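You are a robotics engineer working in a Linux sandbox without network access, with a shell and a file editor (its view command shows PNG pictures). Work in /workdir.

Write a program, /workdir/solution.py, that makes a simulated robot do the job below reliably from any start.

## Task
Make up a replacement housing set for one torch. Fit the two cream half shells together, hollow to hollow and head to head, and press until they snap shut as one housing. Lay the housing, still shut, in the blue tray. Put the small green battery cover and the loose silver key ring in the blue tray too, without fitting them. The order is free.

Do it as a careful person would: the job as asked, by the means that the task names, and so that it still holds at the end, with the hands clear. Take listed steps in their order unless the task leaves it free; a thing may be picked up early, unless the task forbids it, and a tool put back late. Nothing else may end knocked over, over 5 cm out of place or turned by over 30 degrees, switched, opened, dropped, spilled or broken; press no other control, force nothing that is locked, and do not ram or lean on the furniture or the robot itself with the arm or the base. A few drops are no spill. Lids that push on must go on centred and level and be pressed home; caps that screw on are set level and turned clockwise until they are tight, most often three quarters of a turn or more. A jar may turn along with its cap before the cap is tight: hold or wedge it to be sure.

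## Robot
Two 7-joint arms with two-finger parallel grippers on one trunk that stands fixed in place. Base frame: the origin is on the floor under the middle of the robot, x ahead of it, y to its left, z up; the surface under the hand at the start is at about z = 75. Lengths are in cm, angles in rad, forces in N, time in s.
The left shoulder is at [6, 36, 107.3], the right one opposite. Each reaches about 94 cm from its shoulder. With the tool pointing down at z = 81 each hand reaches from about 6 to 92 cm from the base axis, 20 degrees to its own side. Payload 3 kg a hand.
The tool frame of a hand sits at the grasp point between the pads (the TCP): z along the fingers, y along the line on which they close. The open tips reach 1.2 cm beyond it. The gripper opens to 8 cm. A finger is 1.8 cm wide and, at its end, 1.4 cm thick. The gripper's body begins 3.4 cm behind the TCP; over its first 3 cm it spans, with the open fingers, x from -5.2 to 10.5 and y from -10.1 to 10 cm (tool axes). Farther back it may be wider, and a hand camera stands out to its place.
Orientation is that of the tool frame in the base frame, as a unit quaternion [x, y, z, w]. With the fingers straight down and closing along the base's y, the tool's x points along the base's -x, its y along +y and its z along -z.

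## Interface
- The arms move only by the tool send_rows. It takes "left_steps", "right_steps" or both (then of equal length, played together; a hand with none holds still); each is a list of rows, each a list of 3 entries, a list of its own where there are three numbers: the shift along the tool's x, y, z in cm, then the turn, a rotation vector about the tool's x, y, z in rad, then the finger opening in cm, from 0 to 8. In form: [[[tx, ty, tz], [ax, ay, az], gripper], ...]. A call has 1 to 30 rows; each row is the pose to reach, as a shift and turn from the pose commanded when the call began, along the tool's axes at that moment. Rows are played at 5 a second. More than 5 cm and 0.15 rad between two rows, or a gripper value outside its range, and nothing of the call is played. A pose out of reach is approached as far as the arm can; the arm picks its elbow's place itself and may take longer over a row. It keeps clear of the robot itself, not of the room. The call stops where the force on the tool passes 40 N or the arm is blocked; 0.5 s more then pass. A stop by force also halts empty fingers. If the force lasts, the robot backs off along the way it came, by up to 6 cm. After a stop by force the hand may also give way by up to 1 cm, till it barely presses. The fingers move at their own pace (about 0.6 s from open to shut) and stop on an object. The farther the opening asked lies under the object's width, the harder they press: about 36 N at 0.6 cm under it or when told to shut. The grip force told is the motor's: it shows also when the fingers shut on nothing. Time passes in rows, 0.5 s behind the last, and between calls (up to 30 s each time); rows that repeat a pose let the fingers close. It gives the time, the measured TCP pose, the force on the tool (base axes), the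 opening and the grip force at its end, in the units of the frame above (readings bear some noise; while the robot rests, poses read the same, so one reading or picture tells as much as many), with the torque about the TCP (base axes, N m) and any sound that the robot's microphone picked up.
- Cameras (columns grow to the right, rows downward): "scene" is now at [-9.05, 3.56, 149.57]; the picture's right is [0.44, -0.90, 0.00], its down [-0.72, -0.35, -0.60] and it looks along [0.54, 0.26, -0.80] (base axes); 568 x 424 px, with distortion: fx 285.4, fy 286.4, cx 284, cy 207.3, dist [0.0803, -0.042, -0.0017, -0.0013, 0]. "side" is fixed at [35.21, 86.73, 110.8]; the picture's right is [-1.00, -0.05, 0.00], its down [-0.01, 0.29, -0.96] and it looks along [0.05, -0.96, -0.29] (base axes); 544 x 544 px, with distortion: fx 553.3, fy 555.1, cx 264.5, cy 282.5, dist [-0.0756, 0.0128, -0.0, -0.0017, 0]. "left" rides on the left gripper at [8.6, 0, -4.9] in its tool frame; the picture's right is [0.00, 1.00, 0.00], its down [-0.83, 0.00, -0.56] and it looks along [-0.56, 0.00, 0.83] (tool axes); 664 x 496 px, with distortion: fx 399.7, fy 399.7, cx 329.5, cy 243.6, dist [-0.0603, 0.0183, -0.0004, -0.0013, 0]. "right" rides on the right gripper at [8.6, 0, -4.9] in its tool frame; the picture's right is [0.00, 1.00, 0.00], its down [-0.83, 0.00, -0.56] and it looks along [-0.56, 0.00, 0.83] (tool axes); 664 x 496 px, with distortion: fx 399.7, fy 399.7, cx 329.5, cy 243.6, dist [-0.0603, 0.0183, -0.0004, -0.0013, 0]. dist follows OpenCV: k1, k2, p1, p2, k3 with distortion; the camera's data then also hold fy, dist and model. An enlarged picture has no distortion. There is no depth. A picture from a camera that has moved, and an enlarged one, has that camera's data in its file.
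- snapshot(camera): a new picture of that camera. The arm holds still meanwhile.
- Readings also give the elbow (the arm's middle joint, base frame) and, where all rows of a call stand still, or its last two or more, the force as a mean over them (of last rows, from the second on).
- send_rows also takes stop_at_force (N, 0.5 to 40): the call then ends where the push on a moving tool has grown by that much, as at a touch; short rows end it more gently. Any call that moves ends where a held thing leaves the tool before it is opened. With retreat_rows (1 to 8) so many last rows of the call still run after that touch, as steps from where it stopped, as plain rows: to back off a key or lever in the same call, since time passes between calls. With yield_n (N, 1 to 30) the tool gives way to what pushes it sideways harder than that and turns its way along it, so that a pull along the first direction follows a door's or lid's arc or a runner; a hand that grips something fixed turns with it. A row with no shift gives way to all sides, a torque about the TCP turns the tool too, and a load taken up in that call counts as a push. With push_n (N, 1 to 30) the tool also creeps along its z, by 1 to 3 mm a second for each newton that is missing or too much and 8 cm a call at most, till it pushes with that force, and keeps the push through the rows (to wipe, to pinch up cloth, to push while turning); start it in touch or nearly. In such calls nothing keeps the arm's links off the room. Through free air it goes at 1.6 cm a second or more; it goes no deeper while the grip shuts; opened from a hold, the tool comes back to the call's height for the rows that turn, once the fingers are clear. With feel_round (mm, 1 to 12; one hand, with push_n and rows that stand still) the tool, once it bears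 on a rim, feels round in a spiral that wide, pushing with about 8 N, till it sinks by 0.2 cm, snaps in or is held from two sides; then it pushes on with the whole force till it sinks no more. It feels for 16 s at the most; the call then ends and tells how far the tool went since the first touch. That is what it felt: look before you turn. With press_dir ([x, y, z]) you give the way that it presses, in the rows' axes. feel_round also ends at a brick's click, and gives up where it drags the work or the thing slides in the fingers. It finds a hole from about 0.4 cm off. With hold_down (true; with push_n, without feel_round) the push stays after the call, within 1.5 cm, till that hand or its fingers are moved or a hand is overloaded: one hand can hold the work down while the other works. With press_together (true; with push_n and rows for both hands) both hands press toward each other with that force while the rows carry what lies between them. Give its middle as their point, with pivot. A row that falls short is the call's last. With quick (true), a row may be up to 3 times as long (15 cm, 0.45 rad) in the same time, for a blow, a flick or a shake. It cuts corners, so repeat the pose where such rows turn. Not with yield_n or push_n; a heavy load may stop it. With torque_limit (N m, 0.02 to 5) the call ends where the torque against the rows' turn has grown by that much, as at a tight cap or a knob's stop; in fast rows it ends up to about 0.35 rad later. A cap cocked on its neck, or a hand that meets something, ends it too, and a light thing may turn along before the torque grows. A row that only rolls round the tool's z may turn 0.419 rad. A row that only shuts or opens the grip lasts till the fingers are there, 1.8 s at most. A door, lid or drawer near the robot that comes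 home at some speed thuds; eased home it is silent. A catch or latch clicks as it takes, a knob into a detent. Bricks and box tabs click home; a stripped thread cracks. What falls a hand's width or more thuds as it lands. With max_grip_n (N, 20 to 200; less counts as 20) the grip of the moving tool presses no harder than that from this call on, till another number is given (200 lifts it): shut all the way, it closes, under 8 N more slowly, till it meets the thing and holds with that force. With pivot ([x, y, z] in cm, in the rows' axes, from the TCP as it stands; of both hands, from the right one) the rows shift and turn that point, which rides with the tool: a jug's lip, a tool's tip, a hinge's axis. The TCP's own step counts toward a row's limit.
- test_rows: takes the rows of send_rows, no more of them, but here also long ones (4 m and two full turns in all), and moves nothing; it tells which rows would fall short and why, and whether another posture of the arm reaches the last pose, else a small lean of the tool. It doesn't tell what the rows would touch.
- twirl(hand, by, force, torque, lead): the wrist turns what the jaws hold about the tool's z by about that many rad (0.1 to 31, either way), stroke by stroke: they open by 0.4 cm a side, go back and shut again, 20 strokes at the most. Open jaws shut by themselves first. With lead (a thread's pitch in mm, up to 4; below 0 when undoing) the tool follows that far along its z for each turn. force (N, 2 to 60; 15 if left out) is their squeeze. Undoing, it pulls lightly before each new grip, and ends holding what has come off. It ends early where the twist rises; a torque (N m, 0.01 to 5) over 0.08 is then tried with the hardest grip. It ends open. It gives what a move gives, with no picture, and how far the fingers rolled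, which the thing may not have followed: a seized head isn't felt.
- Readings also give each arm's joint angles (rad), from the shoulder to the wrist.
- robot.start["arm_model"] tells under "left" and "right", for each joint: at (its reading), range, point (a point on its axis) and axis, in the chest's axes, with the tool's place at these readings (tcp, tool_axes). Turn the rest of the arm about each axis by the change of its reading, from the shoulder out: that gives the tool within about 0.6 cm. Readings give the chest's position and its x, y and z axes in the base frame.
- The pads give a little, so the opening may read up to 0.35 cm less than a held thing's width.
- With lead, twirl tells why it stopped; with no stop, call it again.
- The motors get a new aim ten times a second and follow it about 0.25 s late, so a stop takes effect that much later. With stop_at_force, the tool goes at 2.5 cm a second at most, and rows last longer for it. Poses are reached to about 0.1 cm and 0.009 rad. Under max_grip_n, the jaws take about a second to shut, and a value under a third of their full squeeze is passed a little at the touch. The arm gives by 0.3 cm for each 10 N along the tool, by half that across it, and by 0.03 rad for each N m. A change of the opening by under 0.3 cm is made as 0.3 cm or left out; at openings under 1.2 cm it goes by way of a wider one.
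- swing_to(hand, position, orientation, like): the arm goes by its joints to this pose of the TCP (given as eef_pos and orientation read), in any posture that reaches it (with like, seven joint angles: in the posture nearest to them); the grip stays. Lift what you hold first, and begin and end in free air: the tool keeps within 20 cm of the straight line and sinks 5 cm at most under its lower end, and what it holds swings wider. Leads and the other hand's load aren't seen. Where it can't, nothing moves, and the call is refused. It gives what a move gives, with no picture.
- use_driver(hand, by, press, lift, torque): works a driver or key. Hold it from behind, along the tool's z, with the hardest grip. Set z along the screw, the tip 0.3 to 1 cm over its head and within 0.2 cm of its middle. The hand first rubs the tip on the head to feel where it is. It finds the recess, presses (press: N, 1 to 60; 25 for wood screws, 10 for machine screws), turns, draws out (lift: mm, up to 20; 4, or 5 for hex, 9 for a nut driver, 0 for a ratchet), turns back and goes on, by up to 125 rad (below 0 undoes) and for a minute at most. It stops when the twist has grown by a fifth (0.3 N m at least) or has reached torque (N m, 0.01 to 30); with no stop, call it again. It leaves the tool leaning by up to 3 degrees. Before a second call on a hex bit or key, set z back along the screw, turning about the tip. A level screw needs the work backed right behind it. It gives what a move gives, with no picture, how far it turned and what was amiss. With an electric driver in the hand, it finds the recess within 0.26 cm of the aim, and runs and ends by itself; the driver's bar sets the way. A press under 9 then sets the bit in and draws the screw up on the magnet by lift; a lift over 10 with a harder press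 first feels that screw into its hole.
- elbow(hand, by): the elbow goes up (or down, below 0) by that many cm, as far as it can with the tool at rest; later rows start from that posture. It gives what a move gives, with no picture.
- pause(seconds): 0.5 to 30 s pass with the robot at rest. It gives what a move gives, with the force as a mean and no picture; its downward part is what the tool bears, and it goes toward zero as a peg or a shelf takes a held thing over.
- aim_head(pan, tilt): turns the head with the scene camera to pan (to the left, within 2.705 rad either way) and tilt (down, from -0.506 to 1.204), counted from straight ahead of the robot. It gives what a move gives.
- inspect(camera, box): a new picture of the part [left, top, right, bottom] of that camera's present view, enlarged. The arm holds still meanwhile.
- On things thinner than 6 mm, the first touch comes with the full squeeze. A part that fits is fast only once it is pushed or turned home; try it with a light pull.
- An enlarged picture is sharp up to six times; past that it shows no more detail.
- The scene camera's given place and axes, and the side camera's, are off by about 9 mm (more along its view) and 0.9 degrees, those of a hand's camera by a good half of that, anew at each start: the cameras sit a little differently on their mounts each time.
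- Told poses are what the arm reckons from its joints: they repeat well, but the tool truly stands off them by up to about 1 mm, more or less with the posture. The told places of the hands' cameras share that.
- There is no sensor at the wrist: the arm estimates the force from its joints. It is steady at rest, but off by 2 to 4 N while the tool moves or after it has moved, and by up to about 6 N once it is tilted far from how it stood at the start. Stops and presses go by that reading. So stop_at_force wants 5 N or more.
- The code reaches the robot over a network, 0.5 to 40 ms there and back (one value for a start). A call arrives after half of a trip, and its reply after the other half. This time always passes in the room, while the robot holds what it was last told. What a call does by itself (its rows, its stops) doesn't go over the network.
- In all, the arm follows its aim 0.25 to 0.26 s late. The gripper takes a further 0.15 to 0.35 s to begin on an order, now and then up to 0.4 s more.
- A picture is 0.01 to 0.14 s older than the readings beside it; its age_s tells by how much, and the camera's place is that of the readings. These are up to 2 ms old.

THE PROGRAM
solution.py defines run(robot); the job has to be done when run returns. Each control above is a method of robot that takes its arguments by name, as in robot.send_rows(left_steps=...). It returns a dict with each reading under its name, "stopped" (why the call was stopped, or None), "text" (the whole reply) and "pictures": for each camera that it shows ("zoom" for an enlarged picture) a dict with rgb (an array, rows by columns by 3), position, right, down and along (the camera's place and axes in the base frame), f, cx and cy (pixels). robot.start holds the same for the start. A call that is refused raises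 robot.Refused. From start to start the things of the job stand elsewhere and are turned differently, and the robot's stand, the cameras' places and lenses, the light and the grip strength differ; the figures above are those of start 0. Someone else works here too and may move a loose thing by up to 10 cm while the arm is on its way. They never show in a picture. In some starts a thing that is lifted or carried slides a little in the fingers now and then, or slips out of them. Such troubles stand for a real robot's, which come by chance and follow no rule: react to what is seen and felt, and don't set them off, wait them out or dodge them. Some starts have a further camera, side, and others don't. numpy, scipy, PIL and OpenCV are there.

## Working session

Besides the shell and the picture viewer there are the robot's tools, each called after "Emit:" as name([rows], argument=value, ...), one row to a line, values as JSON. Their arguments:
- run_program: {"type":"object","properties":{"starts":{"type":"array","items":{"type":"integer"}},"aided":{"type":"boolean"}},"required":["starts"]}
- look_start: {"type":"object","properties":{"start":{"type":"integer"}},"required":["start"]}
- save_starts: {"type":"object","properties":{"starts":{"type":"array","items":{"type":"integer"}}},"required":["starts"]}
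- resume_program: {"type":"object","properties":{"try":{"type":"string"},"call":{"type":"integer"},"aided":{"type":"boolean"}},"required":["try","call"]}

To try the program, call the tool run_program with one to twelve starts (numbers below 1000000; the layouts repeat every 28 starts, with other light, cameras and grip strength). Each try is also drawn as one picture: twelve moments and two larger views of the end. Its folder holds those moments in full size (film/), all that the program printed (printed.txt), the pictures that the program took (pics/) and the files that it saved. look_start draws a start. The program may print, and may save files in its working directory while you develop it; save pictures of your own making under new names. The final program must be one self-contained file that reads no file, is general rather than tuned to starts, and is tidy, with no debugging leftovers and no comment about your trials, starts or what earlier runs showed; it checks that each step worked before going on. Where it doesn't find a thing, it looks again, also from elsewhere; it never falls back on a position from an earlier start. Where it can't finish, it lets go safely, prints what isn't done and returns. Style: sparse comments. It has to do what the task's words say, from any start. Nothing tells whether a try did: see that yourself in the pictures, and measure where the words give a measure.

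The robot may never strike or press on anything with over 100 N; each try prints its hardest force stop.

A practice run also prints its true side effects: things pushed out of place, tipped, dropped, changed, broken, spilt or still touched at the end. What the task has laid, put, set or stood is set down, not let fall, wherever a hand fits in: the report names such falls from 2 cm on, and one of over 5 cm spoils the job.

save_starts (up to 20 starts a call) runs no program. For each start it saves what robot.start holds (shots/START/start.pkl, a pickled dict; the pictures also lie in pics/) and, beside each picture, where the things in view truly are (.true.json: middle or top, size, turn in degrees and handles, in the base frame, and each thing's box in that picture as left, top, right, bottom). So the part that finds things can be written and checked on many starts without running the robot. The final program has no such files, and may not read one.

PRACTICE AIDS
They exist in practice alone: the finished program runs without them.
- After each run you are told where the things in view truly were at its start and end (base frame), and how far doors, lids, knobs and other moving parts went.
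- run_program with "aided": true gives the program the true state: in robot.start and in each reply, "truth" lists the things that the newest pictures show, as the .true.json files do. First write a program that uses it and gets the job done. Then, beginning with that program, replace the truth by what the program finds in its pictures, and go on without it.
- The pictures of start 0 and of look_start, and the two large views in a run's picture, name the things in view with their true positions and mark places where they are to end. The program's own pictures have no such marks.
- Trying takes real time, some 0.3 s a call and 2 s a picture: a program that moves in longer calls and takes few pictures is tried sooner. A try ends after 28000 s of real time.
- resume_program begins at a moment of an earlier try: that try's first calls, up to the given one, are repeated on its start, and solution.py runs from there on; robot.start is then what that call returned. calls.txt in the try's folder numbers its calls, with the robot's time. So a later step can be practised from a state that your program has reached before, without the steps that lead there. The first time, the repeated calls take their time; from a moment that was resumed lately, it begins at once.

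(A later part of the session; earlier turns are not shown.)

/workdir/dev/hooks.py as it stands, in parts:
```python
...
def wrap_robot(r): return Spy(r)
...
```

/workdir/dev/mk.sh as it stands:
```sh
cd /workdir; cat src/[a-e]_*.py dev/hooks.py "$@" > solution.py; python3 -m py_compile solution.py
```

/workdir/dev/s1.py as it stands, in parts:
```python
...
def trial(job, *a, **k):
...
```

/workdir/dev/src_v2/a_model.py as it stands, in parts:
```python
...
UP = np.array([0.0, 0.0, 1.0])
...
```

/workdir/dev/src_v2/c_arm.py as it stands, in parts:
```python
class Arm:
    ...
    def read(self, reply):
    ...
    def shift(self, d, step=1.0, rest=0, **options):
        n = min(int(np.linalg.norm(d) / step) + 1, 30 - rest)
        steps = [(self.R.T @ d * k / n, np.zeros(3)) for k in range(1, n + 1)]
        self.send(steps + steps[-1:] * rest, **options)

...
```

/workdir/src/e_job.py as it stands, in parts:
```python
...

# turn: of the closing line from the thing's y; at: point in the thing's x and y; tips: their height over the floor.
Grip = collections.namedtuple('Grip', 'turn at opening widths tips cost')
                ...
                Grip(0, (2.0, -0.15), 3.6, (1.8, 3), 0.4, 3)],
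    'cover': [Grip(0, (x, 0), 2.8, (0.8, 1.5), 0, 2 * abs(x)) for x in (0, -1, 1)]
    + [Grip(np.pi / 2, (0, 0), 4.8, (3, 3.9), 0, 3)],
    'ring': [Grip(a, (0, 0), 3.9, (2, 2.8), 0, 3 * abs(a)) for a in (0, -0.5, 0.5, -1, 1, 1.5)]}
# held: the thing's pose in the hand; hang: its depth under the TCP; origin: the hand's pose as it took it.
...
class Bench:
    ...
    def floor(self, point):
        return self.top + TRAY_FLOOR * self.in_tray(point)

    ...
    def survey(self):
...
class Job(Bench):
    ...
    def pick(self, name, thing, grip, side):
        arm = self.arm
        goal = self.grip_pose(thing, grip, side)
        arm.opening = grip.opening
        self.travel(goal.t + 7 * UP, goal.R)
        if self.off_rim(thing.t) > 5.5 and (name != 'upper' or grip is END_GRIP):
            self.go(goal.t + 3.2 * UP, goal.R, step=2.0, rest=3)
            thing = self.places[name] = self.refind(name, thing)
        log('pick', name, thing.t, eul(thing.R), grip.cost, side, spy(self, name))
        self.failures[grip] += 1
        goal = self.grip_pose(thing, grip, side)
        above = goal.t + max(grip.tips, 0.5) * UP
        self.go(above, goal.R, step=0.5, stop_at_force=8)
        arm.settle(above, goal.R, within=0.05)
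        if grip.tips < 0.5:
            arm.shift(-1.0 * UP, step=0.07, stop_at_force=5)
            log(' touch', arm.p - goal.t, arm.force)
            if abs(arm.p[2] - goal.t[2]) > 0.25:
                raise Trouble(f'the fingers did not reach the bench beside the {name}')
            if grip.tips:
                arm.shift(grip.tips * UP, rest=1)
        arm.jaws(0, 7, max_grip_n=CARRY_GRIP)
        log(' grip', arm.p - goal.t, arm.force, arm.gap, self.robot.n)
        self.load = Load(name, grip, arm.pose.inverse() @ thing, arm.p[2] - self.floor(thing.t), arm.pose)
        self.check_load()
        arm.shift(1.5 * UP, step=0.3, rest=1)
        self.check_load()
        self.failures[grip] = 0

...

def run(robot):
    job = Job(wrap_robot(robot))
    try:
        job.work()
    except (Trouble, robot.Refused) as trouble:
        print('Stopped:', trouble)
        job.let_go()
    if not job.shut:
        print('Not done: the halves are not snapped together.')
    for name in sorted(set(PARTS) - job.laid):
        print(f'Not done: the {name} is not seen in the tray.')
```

Emit:
run_program(starts=[4,14], aided=true)

```text
start 4: the program ran to its end; ended at 383 s after 222 calls; force stops 0; side effects: none; picture: runs/031_start4/film.png
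truly, at the start (base frame, cm): lower shell middle [32.5, -0.9, 75.7], turned -61.0 degrees; blue parts tray top [43.8, 13.5, 75.3], turned 98.0 degrees; battery cover middle [55.6, -13.2, 75.2], turned -49.0 degrees; blue parts tray middle [43.8, 13.5, 77.0], turned 98.0 degrees; key ring middle [54.3, -26.3, 75.1], turned -47.0 degrees; press lever middle [63.9, 26.2, 100.2], turned to -0.0 degrees (shut 0.0, open 100.0); press ram middle [69.0, 22.0, 91.0], slid to -0.0 (shut 0.0, open 5.2); light module middle [68.1, -26.9, 75.5], turned -96.0 degrees; light module middle [68.4, -21.1, 75.7], turned -131.0 degrees; torch button middle [63.0, 36.3, 76.4], slid to -0.0 (shut 0.0, open 0.1); mating upper half middle [47.8, -3.0, 75.7], turned 90.0 degrees; torch middle [64.0, 37.0, 76.2], turned 159.0 degrees; screw jar middle [56.0, 41.0, 78.0], turned 90.0 degrees; light module middle [71.6, -22.7, 75.7], turned -106.0 degrees; light module middle [72.3, -25.5, 75.7], turned 59.0 degrees; light module middle [72.0, -30.9, 75.5], turned -80.0 degrees
truly, at the end (base frame, cm): lower shell middle [32.5, -0.9, 75.7], turned -61.0 degrees; blue parts tray top [43.8, 13.5, 75.3], turned 98.0 degrees; battery cover middle [56.2, -13.4, 75.2], turned -66.0 degrees; blue parts tray middle [43.8, 13.5, 77.0], turned 98.0 degrees; key ring middle [54.3, -26.3, 75.1], turned -47.0 degrees; mating upper half middle [47.8, -3.0, 75.7], turned 90.0 degrees; light module middle [68.4, -21.1, 75.7], turned -131.0 degrees; light module middle [68.1, -26.9, 75.5], turned -96.0 degrees; light module middle [71.6, -22.7, 75.7], turned -106.0 degrees; light module middle [72.3, -25.5, 75.7], turned 59.0 degrees; light module middle [76.3, -23.7, 75.7], turned -144.0 degrees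; light module middle [78.0, -21.3, 75.8], turned -68.0 degrees; light module middle [72.0, -30.9, 75.5], turned -80.0 degrees; light module middle [79.8, -15.2, 75.5], turned 100.0 degrees; light module middle [76.5, -27.5, 75.7], turned -95.0 degrees; light module middle [80.0, -21.4, 75.7], turned -45.0 degrees
truly, parts that move: press lever turns from 0 (shut) to 100 (open) degrees: -0 at the start, -0 to -0 on the way, -0 at the end; press ram slides from 0 (shut) to 52 (open) mm: -0 at the start, -0 to -0 on the way, -0 at the end; torch button slides from 0 (shut) to 1 (open) mm: -0 at the start, -0 to -0 on the way, -0 at the end

start 14: the program ran to its end; ended at 380 s after 221 calls; force stops 1, the hardest at 40 N; side effects: none; picture: runs/031_start14/film.png
truly, at the start (base frame, cm): lower shell middle [34.1, -11.4, 75.7], turned 44.0 degrees; blue parts tray top [36.9, 16.0, 75.3], turned -3.0 degrees; battery cover middle [62.9, 2.9, 75.2], turned 141.0 degrees; blue parts tray middle [36.9, 16.0, 77.0], turned -3.0 degrees; key ring middle [61.2, -4.8, 75.1], turned -114.0 degrees; press lever middle [68.9, 31.2, 100.2], turned to -0.0 degrees (shut 0.0, open 100.0); press ram middle [74.0, 27.0, 91.0], slid to -0.0 (shut 0.0, open 5.2); light module middle [73.1, -21.9, 75.5], turned -96.0 degrees; light module middle [73.4, -16.1, 75.7], turned -131.0 degrees; light module middle [77.3, -20.5, 75.7], turned 59.0 degrees; light module middle [77.0, -25.9, 75.5], turned -80.0 degrees; light module middle [76.6, -17.7, 75.7], turned -106.0 degrees; torch middle [72.8, -40.2, 76.2], turned 64.0 degrees; light module middle [81.5, -22.5, 75.7], turned -95.0 degrees; mating upper half middle [52.8, 2.0, 75.7], turned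 90.0 degrees; light module middle [81.3, -18.7, 75.7], turned -144.0 degrees
truly, at the end (base frame, cm): lower shell middle [34.1, -11.4, 75.7], turned 44.0 degrees; blue parts tray top [36.9, 16.0, 75.3], turned -3.0 degrees; battery cover middle [60.1, 0.9, 75.2], turned 123.0 degrees; blue parts tray middle [36.9, 16.0, 77.0], turned -3.0 degrees; key ring middle [61.2, -4.8, 75.1], turned -114.0 degrees; mating upper half middle [52.8, 2.0, 75.7], turned 90.0 degrees; light module middle [73.4, -16.1, 75.7], turned -131.0 degrees; light module middle [76.6, -17.7, 75.7], turned -106.0 degrees; light module middle [73.1, -21.9, 75.5], turned -96.0 degrees; light module middle [84.8, -10.2, 75.5], turned 100.0 degrees; light module middle [77.3, -20.5, 75.7], turned 59.0 degrees; light module middle [83.0, -16.3, 75.8], turned -68.0 degrees; light module middle [81.3, -18.7, 75.7], turned -144.0 degrees; light module middle [86.0, -13.4, 75.7], turned -11.0 degrees; light module middle [85.0, -16.4, 75.7], turned -45.0 degrees; light module middle [77.0, -25.9, 75.5], turned -80.0 degrees
truly, parts that move: press lever turns from 0 (shut) to 100 (open) degrees: -0 at the start, -0 to -0 on the way, -0 at the end; press ram slides from 0 (shut) to 52 (open) mm: -0 at the start, -0 to -0 on the way, -0 at the end; torch button slides from 0 (shut) to 1 (open) mm: -0 at the start, -0 to -0 on the way, -0 at the end
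```

```bash
cd /workdir; for k in 4 14; do grep RES runs/031_start$k/log.txt | sort -s -k2,2 | cut -c5-110; echo; done; grep -n "force" runs/031_start14/trace.txt | grep -v "as much as" | cut -c1-220
```

```text
0 -0.02 1.9 0.48 0.7 0.0 0.0 ([55.8, -13.1, 75.2], -56.0, 0)
0 -0.01 1.6 -0.01 1.3 1.12 1.12 ([55.8, -13.1, 75.4], -56.0, 0)
0 0.01 -0.6 0.48 -1.0 0.0 0.0 ([56.1, -13.3, 75.2], -65.0, 0)
0 0.01 2.0 0.01 1.4 1.13 1.13 ([56.1, -13.3, 75.3], -64.0, 0)
0 -0.0 -0.2 -0.0 -0.7 1.12 1.12 ([56.1, -13.3, 75.4], -64.0, 0)
0 -0.0 1.1 -0.0 1.0 1.12 1.12 ([56.2, -13.4, 75.4], -65.0, 0)
1 -0.0 1.5 -0.01 4.3 1.12 1.12 ([55.9, -13.0, 75.2], -56.0, 0)
1 -0.01 4.5 -0.02 4.6 1.12 1.12 ([55.8, -13.1, 75.2], -57.0, 0)
1 -0.02 3.2 -0.02 5.0 1.12 1.12 ([56.1, -13.2, 75.2], -64.0, 0)
1 -0.01 3.8 -0.02 6.2 1.13 1.13 ([56.1, -13.2, 75.2], -64.0, 0)
1 -0.01 3.1 -0.01 6.3 1.12 1.12 ([56.1, -13.3, 75.2], -64.0, 0)
1 0.02 3.8 0.01 5.4 1.12 1.12 ([56.2, -13.4, 75.2], -65.0, 0)
2 -0.01 -0.2 -0.01 -0.3 1.12 1.12 ([55.8, -13.1, 75.4], -56.0, 0)
2 -0.0 0.1 -0.01 -1.2 1.13 1.13 ([55.8, -13.1, 75.3], -57.0, 0)
2 -0.0 1.3 -0.0 0.9 1.13 1.13 ([56.1, -13.3, 75.4], -64.0, 0)
2 -0.0 1.8 -0.0 2.0 1.12 1.12 ([56.1, -13.2, 75.3], -64.0, 0)
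2 -0.0 -0.2 -0.0 0.1 1.12 1.12 ([56.2, -13.4, 75.3], -65.0, 0)
2 -0.02 -0.4 -0.02 -0.2 1.13 1.13 ([56.3, -13.4, 75.3], -66.0, 0)
3 -0.01 1.0 -0.0 1.2 1.12 1.12 ([55.9, -13.1, 75.3], -56.0, 0)
3 -0.02 1.3 0.08 3.8 1.07 1.07 ([55.8, -13.2, 75.4], -58.0, 6)
3 -0.0 0.3 -0.0 -0.2 1.13 1.13 ([56.1, -13.3, 75.4], -64.0, 0)
3 -0.01 -1.5 -0.01 -1.8 1.12 1.12 ([56.1, -13.2, 75.4], -64.0, 0)
3 -0.01 0.8 -0.01 0.5 1.12 1.12 ([56.2, -13.4, 75.3], -65.0, 0)
3 -0.0 -0.7 -0.0 -0.9 1.12 1.12 ([56.2, -13.4, 75.3], -66.0, 0)

0 -0.02 -1.0 -0.01 0.0 1.1 1.1 ([62.8, 2.8, 75.4], 141.0, 0)
0 -0.0 -0.6 -0.01 -0.5 1.1 1.1 ([62.1, 2.3, 75.3], 135.0, 0)
0 -0.02 -0.1 -0.02 -0.4 1.1 1.1 ([61.7, 1.9, 75.3], 133.0, 0)
0 -0.02 -0.8 -0.02 -1.0 1.1 1.1 ([61.3, 1.5, 75.3], 130.0, 0)
0 0.03 0.8 0.45 3.0 0.0 0.0 ([60.9, 1.4, 75.2], 127.0, 0)
0 -0.01 -1.0 -0.01 -0.8 1.1 1.1 ([60.4, 1.0, 75.3], 126.0, 0)
1 0.01 3.6 -0.0 3.5 1.12 1.12 ([62.6, 2.7, 75.2], 140.0, 0)
1 -0.0 1.8 -0.0 3.9 1.1 1.1 ([62.0, 2.2, 75.2], 134.0, 0)
1 -0.02 3.1 -0.02 5.3 1.1 1.1 ([61.7, 1.9, 75.2], 132.0, 0)
1 -0.01 2.3 -0.01 5.2 1.1 1.1 ([61.2, 1.4, 75.2], 130.0, 0)
1 0.01 3.1 -0.0 3.8 1.1 1.1 ([60.8, 1.3, 75.2], 126.0, 0)
1 0.01 1.6 0.01 4.4 1.1 1.1 ([60.3, 1.0, 75.2], 125.0, 0)
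2 0.01 0.0 0.47 -1.1 0.7 0.7 ([62.4, 2.4, 75.2], 136.0, 0)
2 -0.01 -0.2 -0.01 -0.8 1.1 1.1 ([61.9, 2.1, 75.4], 134.0, 0)
2 -0.01 1.3 -0.01 0.2 1.1 1.1 ([61.6, 1.8, 75.3], 131.0, 0)
2 -0.02 1.7 -0.02 1.4 1.1 1.1 ([61.0, 1.3, 75.4], 129.0, 0)
2 -0.01 1.6 -0.0 0.8 1.1 1.1 ([60.7, 1.2, 75.4], 126.0, 0)
2 -0.0 0.4 -0.0 0.9 1.1 1.1 ([60.2, 0.9, 75.4], 124.0, 0)
3 0.02 -2.1 0.05 -1.8 1.1 1.1 ([62.3, 2.4, 75.3], 135.0, 3)
3 -0.01 -2.4 -0.01 -1.0 1.1 1.1 ([61.8, 2.0, 75.4], 133.0, 0)
3 -0.0 -1.4 -0.0 -0.6 1.1 1.1 ([61.4, 1.6, 75.4], 131.0, 0)
3 0.01 -0.7 0.47 -1.8 0.0 0.0 ([61.0, 1.4, 75.2], 123.0, 0)
3 -0.01 0.5 -0.0 0.2 1.1 1.1 ([60.5, 1.1, 75.4], 126.0, 0)
3 -0.01 0.9 -0.01 1.0 1.1 1.1 ([60.0, 0.9, 75.4], 123.0, 0)

134:159 276.3 [61.   1.3 76.7] [ 0.31  0.83  0.3   1.71 -0.37  0.65 -1.33] 0.0 [0.  0.5 3. ] stops so far: 1, the hardest at 40 N stopped in row 2 (right hand): the force on the tool passed its limit at 40 N (the reading
```

```bash
cd /workdir; python3 - <<'E'
p='src/e_job.py'; s=open(p).read()
def rep(a,b,n=1):
    global s
    assert s.count(a)==n, (a, s.count(a))
    s=s.replace(a,b)
rep('''            if grip.tips:
                arm.shift(grip.tips * UP, rest=1)
''','''            arm.shift(grip.tips * UP, rest=1)
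''')
rep("(0.8, 1.5), 0, 2 * abs(x))","(0.8, 1.5), -0.15, 2 * abs(x))")
rep("(3, 3.9), 0, 3)","(3, 3.9), -0.15, 3)")
rep("(2, 2.8), 0, 3 * abs(a))","(2, 2.8), -0.1, 3 * abs(a))")
rep("tips: their height over the floor.","tips: height over the floor, or a preload.")
open(p,'w').write(s)
s=open('dev/s1.py').read()
s=s[:s.index('def run(robot)')]+'''def run(robot):
    job = Job(wrap_robot(robot)); job.survey()
    rng = np.random.default_rng(int(robot.start['right_eef_pos'][0] * 100))
    trial(job, 'lower', (0, 0), h=2.0)
    trial(job, 'flip')
    for k in range(5):
        trial(job, 'lower', tuple((rng.normal(size=2) * [0.3, 0.2 + 0.3 * k]).round(1).tolist()), round(rng.normal() * 0.1 * k, 2), h=2.0 + 0.2 * k)
    trial(job, 'flip', yaw=0.6)
'''
open('dev/s1.py','w').write(s)
E
sh dev/mk.sh dev/s1.py
```

```text
(no output)
```

Emit:
run_program(starts=[5,7,13], aided=true)

```text
start 5: the program ran to its end; ended at 411 s after 243 calls; force stops 3, the hardest at 40 N; side effects: upper shell tipped; upper shell on the floor; picture: runs/032_start5/film.png
truly, at the start (base frame, cm): lower shell middle [42.5, -36.4, 75.7], turned 54.0 degrees; blue parts tray top [49.9, 16.7, 75.3], turned 41.0 degrees; battery cover middle [60.9, -8.8, 75.2], turned 75.0 degrees; blue parts tray middle [49.9, 16.7, 77.0], turned 41.0 degrees; key ring middle [64.2, -20.2, 75.1], turned -120.0 degrees; press lever middle [68.9, 26.2, 100.2], turned to -0.0 degrees (shut 0.0, open 100.0); press ram middle [74.0, 22.0, 91.0], slid to -0.0 (shut 0.0, open 5.2); screw jar middle [61.0, 41.0, 78.0], turned 90.0 degrees; torch button middle [68.0, 36.3, 76.4], slid to -0.0 (shut 0.0, open 0.1); torch middle [69.0, 37.0, 76.2], turned 159.0 degrees; mating upper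 half middle [52.8, -3.0, 75.7], turned 90.0 degrees; light module middle [73.1, -26.9, 75.5], turned -96.0 degrees; steel parts dish middle [45.0, 47.0, 76.7], turned 90.0 degrees; torch middle [72.8, -45.2, 76.2], turned 64.0 degrees; light module middle [73.4, -21.1, 75.7], turned -131.0 degrees; light module middle [77.0, -30.9, 75.5], turned -80.0 degrees
truly, at the end (base frame, cm): lower shell middle [32.4, -25.4, 75.7], turned 109.0 degrees; blue parts tray top [49.9, 16.7, 75.3], turned 41.0 degrees; battery cover middle [60.9, -8.8, 75.2], turned 75.0 degrees; blue parts tray middle [49.9, 16.7, 77.0], turned 41.0 degrees; key ring middle [64.2, -20.2, 75.1], turned -120.0 degrees; steel parts dish middle [45.0, 47.0, 76.7], turned 90.0 degrees; pliers middle [44.9, 58.8, 75.8], turned -180.0 degrees
truly, parts that move: press lever turns from 0 (shut) to 100 (open) degrees: -0 at the start, -0 to -0 on the way, -0 at the end; press ram slides from 0 (shut) to 52 (open) mm: -0 at the start, -0 to -0 on the way, -0 at the end; torch button slides from 0 (shut) to 1 (open) mm: -0 at the start, -0 to -0 on the way, -0 at the end; module switch slides from 0 (shut) to 0 (open) mm: -0 at the start, -0 to -0 on the way, -0 at the end

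start 7: the program ran to its end; ended at 567 s after 321 calls; force stops 0; side effects: upper shell tipped; picture: runs/032_start7/film.png
truly, at the start (base frame, cm): lower shell middle [47.9, -11.0, 75.7], turned 13.0 degrees; blue parts tray top [47.0, 16.1, 75.3], turned 135.0 degrees; battery cover middle [69.2, -9.3, 75.2], turned -138.0 degrees; blue parts tray middle [47.0, 16.1, 77.0], turned 135.0 degrees; key ring middle [68.1, -22.5, 75.1], turned -165.0 degrees; press lever middle [73.9, 21.2, 100.2], turned to -0.0 degrees (shut 0.0, open 100.0); press ram middle [79.0, 17.0, 91.0], slid to -0.0 (shut 0.0, open 5.2); screw jar middle [66.0, 36.0, 78.0], turned 90.0 degrees; mating upper half middle [57.8, -8.0, 75.7], turned 90.0 degrees; torch button middle [73.0, 31.2, 76.4], slid to -0.0 (shut 0.0, open 0.1); steel parts dish middle [50.0, 42.0, 76.7], turned 90.0 degrees; torch middle [74.0, 32.0, 76.2], turned 159.0 degrees; light module middle [78.4, -26.1, 75.7], turned -131.0 degrees; light module middle [78.1, -32.0, 75.5], turned -96.0 degrees; light module middle [81.6, -27.7, 75.7], turned -106.0 degrees; light module middle [82.3, -30.5, 75.7], turned 59.0 degrees
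truly, at the end (base frame, cm): lower shell middle [53.7, -1.6, 75.7], turned -8.0 degrees; blue parts tray top [54.4, 15.1, 75.3], turned 135.0 degrees; battery cover middle [69.2, -9.3, 75.2], turned -138.0 degrees; blue parts tray middle [54.4, 15.1, 77.0], turned 135.0 degrees; key ring middle [68.1, -22.5, 75.1], turned -165.0 degrees; mating upper half middle [53.4, 1.5, 75.5], turned -8.0 degrees; press ram middle [79.0, 17.0, 91.0], slid to -0.0 (shut 0.0, open 5.2); press lever middle [73.9, 21.2, 100.2], turned to -0.0 degrees (shut 0.0, open 100.0); torch button middle [73.0, 31.2, 76.4], slid to -0.0 (shut 0.0, open 0.1); light module middle [78.4, -26.1, 75.7], turned -131.0 degrees; screw jar middle [66.0, 36.0, 78.0], turned 90.0 degrees; torch middle [74.0, 32.0, 76.2], turned 159.0 degrees; light module middle [81.6, -27.7, 75.7], turned -106.0 degrees; light module middle [78.1, -32.0, 75.5], turned -96.0 degrees; light module middle [89.8, -20.3, 75.5], turned 100.0 degrees; light module middle [82.3, -30.5, 75.7], turned 59.0 degrees
truly, parts that move: press lever turns from 0 (shut) to 100 (open) degrees: -0 at the start, -0 to -0 on the way, -0 at the end; press ram slides from 0 (shut) to 52 (open) mm: -0 at the start, -0 to -0 on the way, -0 at the end; torch button slides from 0 (shut) to 1 (open) mm: -0 at the start, -0 to -0 on the way, -0 at the end

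start 13: the program ran to its end; ended at 620 s after 373 calls; force stops 7, the hardest at 40 N; side effects: none; picture: runs/032_start13/film.png
truly, at the start (base frame, cm): lower shell middle [51.2, -18.5, 75.7], turned 134.0 degrees; blue parts tray top [42.7, 24.8, 75.3], turned 88.0 degrees; battery cover middle [68.2, -6.5, 75.2], turned 136.0 degrees; blue parts tray middle [42.7, 24.8, 77.0], turned 88.0 degrees; key ring middle [63.6, -4.5, 75.1], turned -99.0 degrees; press lever middle [68.9, 26.2, 100.2], turned to -0.0 degrees (shut 0.0, open 100.0); press ram middle [74.0, 22.0, 91.0], slid to -0.0 (shut 0.0, open 5.2); light module middle [73.4, -21.1, 75.7], turned -131.0 degrees; light module middle [73.1, -26.9, 75.5], turned -96.0 degrees; light module middle [76.6, -22.7, 75.7], turned -106.0 degrees; screw jar middle [61.0, 41.0, 78.0], turned 90.0 degrees; light module middle [77.3, -25.5, 75.7], turned 59.0 degrees; mating upper half middle [52.8, -3.0, 75.7], turned 90.0 degrees; light module middle [77.0, -30.9, 75.5], turned -80.0 degrees; light module middle [81.3, -23.7, 75.7], turned -144.0 degrees; torch button middle [68.0, 36.3, 76.4], slid to -0.0 (shut 0.0, open 0.1)
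truly, at the end (base frame, cm): lower shell middle [46.8, -9.4, 75.7], turned 113.0 degrees; blue parts tray top [42.7, 24.8, 75.3], turned 88.0 degrees; battery cover middle [68.2, -6.5, 75.2], turned 136.0 degrees; blue parts tray middle [42.7, 24.8, 77.0], turned 88.0 degrees; key ring middle [63.6, -4.5, 75.1], turned -99.0 degrees; mating upper half middle [50.4, -9.6, 76.3], turned 61.0 degrees; light module middle [73.4, -21.1, 75.7], turned -131.0 degrees; light module middle [73.1, -26.9, 75.5], turned -96.0 degrees; light module middle [76.6, -22.7, 75.7], turned -106.0 degrees; light module middle [77.3, -25.5, 75.7], turned 59.0 degrees; light module middle [83.0, -21.3, 75.8], turned -68.0 degrees; light module middle [84.8, -15.2, 75.5], turned 100.0 degrees; light module middle [85.0, -21.4, 75.7], turned -45.0 degrees; light module middle [86.0, -18.4, 75.7], turned -11.0 degrees; light module middle [87.6, -20.4, 75.7], turned -77.0 degrees; light module middle [88.7, -18.5, 75.8], turned 136.0 degrees
truly, parts that move: press lever turns from 0 (shut) to 100 (open) degrees: -0 at the start, -0 to -0 on the way, -0 at the end; press ram slides from 0 (shut) to 52 (open) mm: -0 at the start, -0 to -0 on the way, -0 at the end; torch button slides from 0 (shut) to 1 (open) mm: -0 at the start, -0 to -0 on the way, -0 at the end
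```

```bash
cd /workdir; for k in 5; do grep -v '^     ' runs/032_start$k/log.txt | cut -c1-150 | tail -n +3; done
```

```text
===== ('lower', (0, 0)) {'h': 2.0} 18
fit lower [ 42.633 -36.319  76.232] [54.  -2.3 -3.3] 1.0 ([42.5, -36.4, 75.7], 54.0, 4)
fit upper [52.991 -2.898 75.025] [90.2 -0.   0. ] 1.0 ([52.8, -3.0, 75.7], 90.0, 0)
fit lower [ 42.616 -36.334  76.231] [53.9 -2.3 -3.3] 1.0 ([42.5, -36.4, 75.7], 54.0, 4)
pick upper [52.961 -2.898 75.011] [90.1 -0.   0. ] 0 1 ([52.8, -3.0, 75.7], 90.0, 0)
 touch [-0.011  0.028 -0.056] [ 2.4 -0.4  2.2]
 grip [-0.031 -0.052  0.044] [ 2.1 -0.7  1.3] 6.26 34
fit upper [ 42.608 -36.328  76.33 ] [53.7 -1.5 -4.6] 0.92 ([42.4, -36.3, 77.0], 54.0, 4)
pick upper [ 42.608 -36.328  76.33 ] [53.7 -1.5 -4.6] 0 1 ([42.4, -36.3, 77.0], 54.0, 4)
 grip [-0.02  -0.019  1.424] [ 2.5 -0.7  2.6] 6.17 46
 down -1.12 [0.3 1.7 2.3] 6.17
fit upper [ 52.128 -35.807  75.027] [-74.5  -0.   -0. ] 1.0 ([52.2, -35.9, 75.7], -75.0, 0)
fit lower [ 42.676 -36.275  76.233] [53.3 -2.3 -3.3] 1.0 ([42.5, -36.3, 75.7], 53.0, 4)
READY 62 ([52.2, -35.9, 75.7], -75.0, 0) ([42.5, -36.3, 75.7], 53.0, 4)
===== ('flip',) {} 62
fit upper [ 52.128 -35.826  75.025] [-74.5  -0.   -0. ] 1.0 ([52.2, -35.9, 75.7], -75.0, 0)
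fit lower [ 42.662 -36.259  76.231] [53.3 -2.3 -3.2] 1.0 ([42.5, -36.3, 75.7], 53.0, 4)
pick upper [ 52.165 -35.824  75.026] [-74.5   0.   -0. ] 0 0 ([52.2, -35.9, 75.7], -75.0, 0)
 touch [-0.021 -0.033 -0.036] [0.7 0.5 0.6]
 grip [-0.011 -0.053  0.034] [1.2 0.3 0.4] 6.26 75
fit upper [ 50.51  -22.29   76.227] [  27.6   -2.4 -177.1] 1.0 ([50.5, -22.5, 75.5], 28.0, 177)
fit upper [ 50.519 -22.3    76.221] [  27.7   -2.4 -177.2] 0.99 ([50.5, -22.5, 75.5], 28.0, 177)
pick upper [ 50.519 -22.3    76.221] [  27.7   -2.4 -177.2] 0 0 ([50.5, -22.5, 75.5], 28.0, 177)
 touch [-0.02  -0.062 -0.036] [1.2 0.4 1.3]
 grip [-0.01  -0.042  0.064] [ 0.5 -0.1  1. ] 3.04 96
 down -0.02 [1.6 0.1 0.7] 3.04
fit upper [ 51.951 -20.897  76.229] [ -56.5   -2.2 -176.8] 1.0 ([51.8, -21.0, 75.5], -56.0, 177)
 tipping 3.07 [ 51.06 -19.64  76.62] ([52.0, -21.0, 75.5], -57.0, 176)
 tipped [ 51.14 -19.69  79.83] [ 1.6 -0.1  2.2] 3.07 ([50.6, -18.8, 78.2], -64.0, 93)
 tipping 3.07 [ 50.45 -18.41  79.65] ([50.8, -18.9, 78.2], 50.0, 90)
 tipped [ 50.53 -18.64  76.66] [0.7 0.3 3.7] 3.04 ([49.8, -17.5, 75.9], 123.0, 5)
fit upper [ 49.986 -17.398  75.027] [123.3  -0.    0. ] 1.0 ([49.8, -17.6, 75.7], 123.0, 0)
fit lower [ 42.69  -36.254  76.231] [53.3 -2.3 -3.2] 1.0 ([42.5, -36.3, 75.7], 53.0, 4)
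READY 133 ([49.8, -17.6, 75.7], 123.0, 0) ([42.5, -36.3, 75.7], 53.0, 4)
===== ('lower', (0.0, 0.2), -0.0) {'h': 2.0} 133
fit upper [ 49.989 -17.394  75.03 ] [123.3  -0.    0. ] 1.0 ([49.8, -17.6, 75.7], 123.0, 0)
fit lower [ 42.662 -36.264  76.231] [53.3 -2.3 -3.2] 1.0 ([42.5, -36.3, 75.7], 53.0, 4)
pick upper [ 50.025 -17.43   75.015] [123.2  -0.    0. ] 0 1 ([49.8, -17.6, 75.7], 123.0, 0)
 touch [ 0.018 -0.061 -0.026] [1.6 0.4 2.3]
 grip [ 0.028 -0.051  0.084] [1.5 0.7 1.8] 6.26 150
fit upper [ 41.484 -35.203  75.485] [ 50.2   3.  -17.6] 0.84 ([41.2, -35.1, 76.1], 50.0, 18)
drag upper [ 41.484 -35.203  75.485] [-2.281  2.655  0.   ] -0.6543428696717172 ([41.2, -35.1, 76.1], 50.0, 18)
 on [ 0.017 -0.     1.684] [1.7 0.6 1.5]
TROUBLE stopped in row 2 (right hand): the force on the tool passed its limit at 40 N (the readings are from after the stop); the commanded pose is no
fit upper [ 39.102 -31.824  75.377] [ 45.7   2.1 -12.9] 0.81 ([38.8, -31.7, 76.0], 46.0, 14)
drag upper [ 39.102 -31.824  75.377] [-2.094  2.805  0.   ] 2.5026457493768235 ([38.8, -31.7, 76.0], 46.0, 14)
 on [ 0.017 -0.017  1.644] [1.3 0.5 1.1]
fit upper [ 37.646 -29.32   75.372] [ 62.    2.1 -12.9] 0.82 ([37.3, -29.3, 76.0], 62.0, 14)
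drag upper [ 37.646 -29.32   75.372] [-2.783  2.122  0.   ] 5.159373657361533 ([37.3, -29.3, 76.0], 62.0, 14)
 on [-0.008  0.008  1.564] [ 1.9 -0.7  1.4]
fit lower [ 38.844 -28.695  76.237] [ 89.8  -2.6 -22. ] 0.67 ([38.9, -28.7, 75.7], 89.0, 22)
fit upper [ 37.307 -28.814  75.363] [ 70.2   2.1 -14. ] 0.75 ([37.0, -28.8, 76.0], 70.0, 14)
drag upper [ 37.307 -28.814  75.363] [-3.087  1.649  0.   ] -0.5223555497674623 ([37.0, -28.8, 76.0], 70.0, 14)
 on [0.036 0.075 1.524] [ 2.9 -0.1  1.1]
fit upper [ 34.752 -27.579  75.399] [ 79.6   2.1 -11.3] 0.74 ([34.4, -27.6, 76.0], 79.0, 14)
drag upper [ 34.752 -27.579  75.399] [-3.271  1.244  0.   ] 1.8978129509307338 ([34.4, -27.6, 76.0], 79.0, 14)
 on [-0.038 -0.003  1.594] [ 2.  -0.2  2.2]
UNTANGLE [2.351, 0.606, -1.538, 2.985, 1.388, 0.62, -0.525]
fit upper [ 32.679 -26.474  75.389] [ 95.5   1.8 -10.6] 0.76 ([32.3, -26.6, 76.0], 95.0, 14)
drag upper [ 32.679 -26.474  75.389] [-3.492  0.237  0.   ] 3.9984693646544316 ([32.3, -26.6, 76.0], 95.0, 14)
 on [ 0.04  -0.023  1.584] [ 2.  -0.4  2.3]
UNTANGLE [-0.654, -0.918, 1.656, 3.032, 1.574, 0.909, -0.527]
fit upper [ 31.469 -26.348  75.182] [ 96.8   3.5 -25.8] 0.72 ([31.0, -26.5, 75.7], 97.0, 25)
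drag upper [ 31.469 -26.348  75.182] [-3.5    0.025  0.   ] 4.585654629834269 ([31.0, -26.5, 75.7], 97.0, 25)
 on [0.021 0.005 1.474] [ 0.  -1.4  1.7]
TROUBLE a pose is out of reach 238
```

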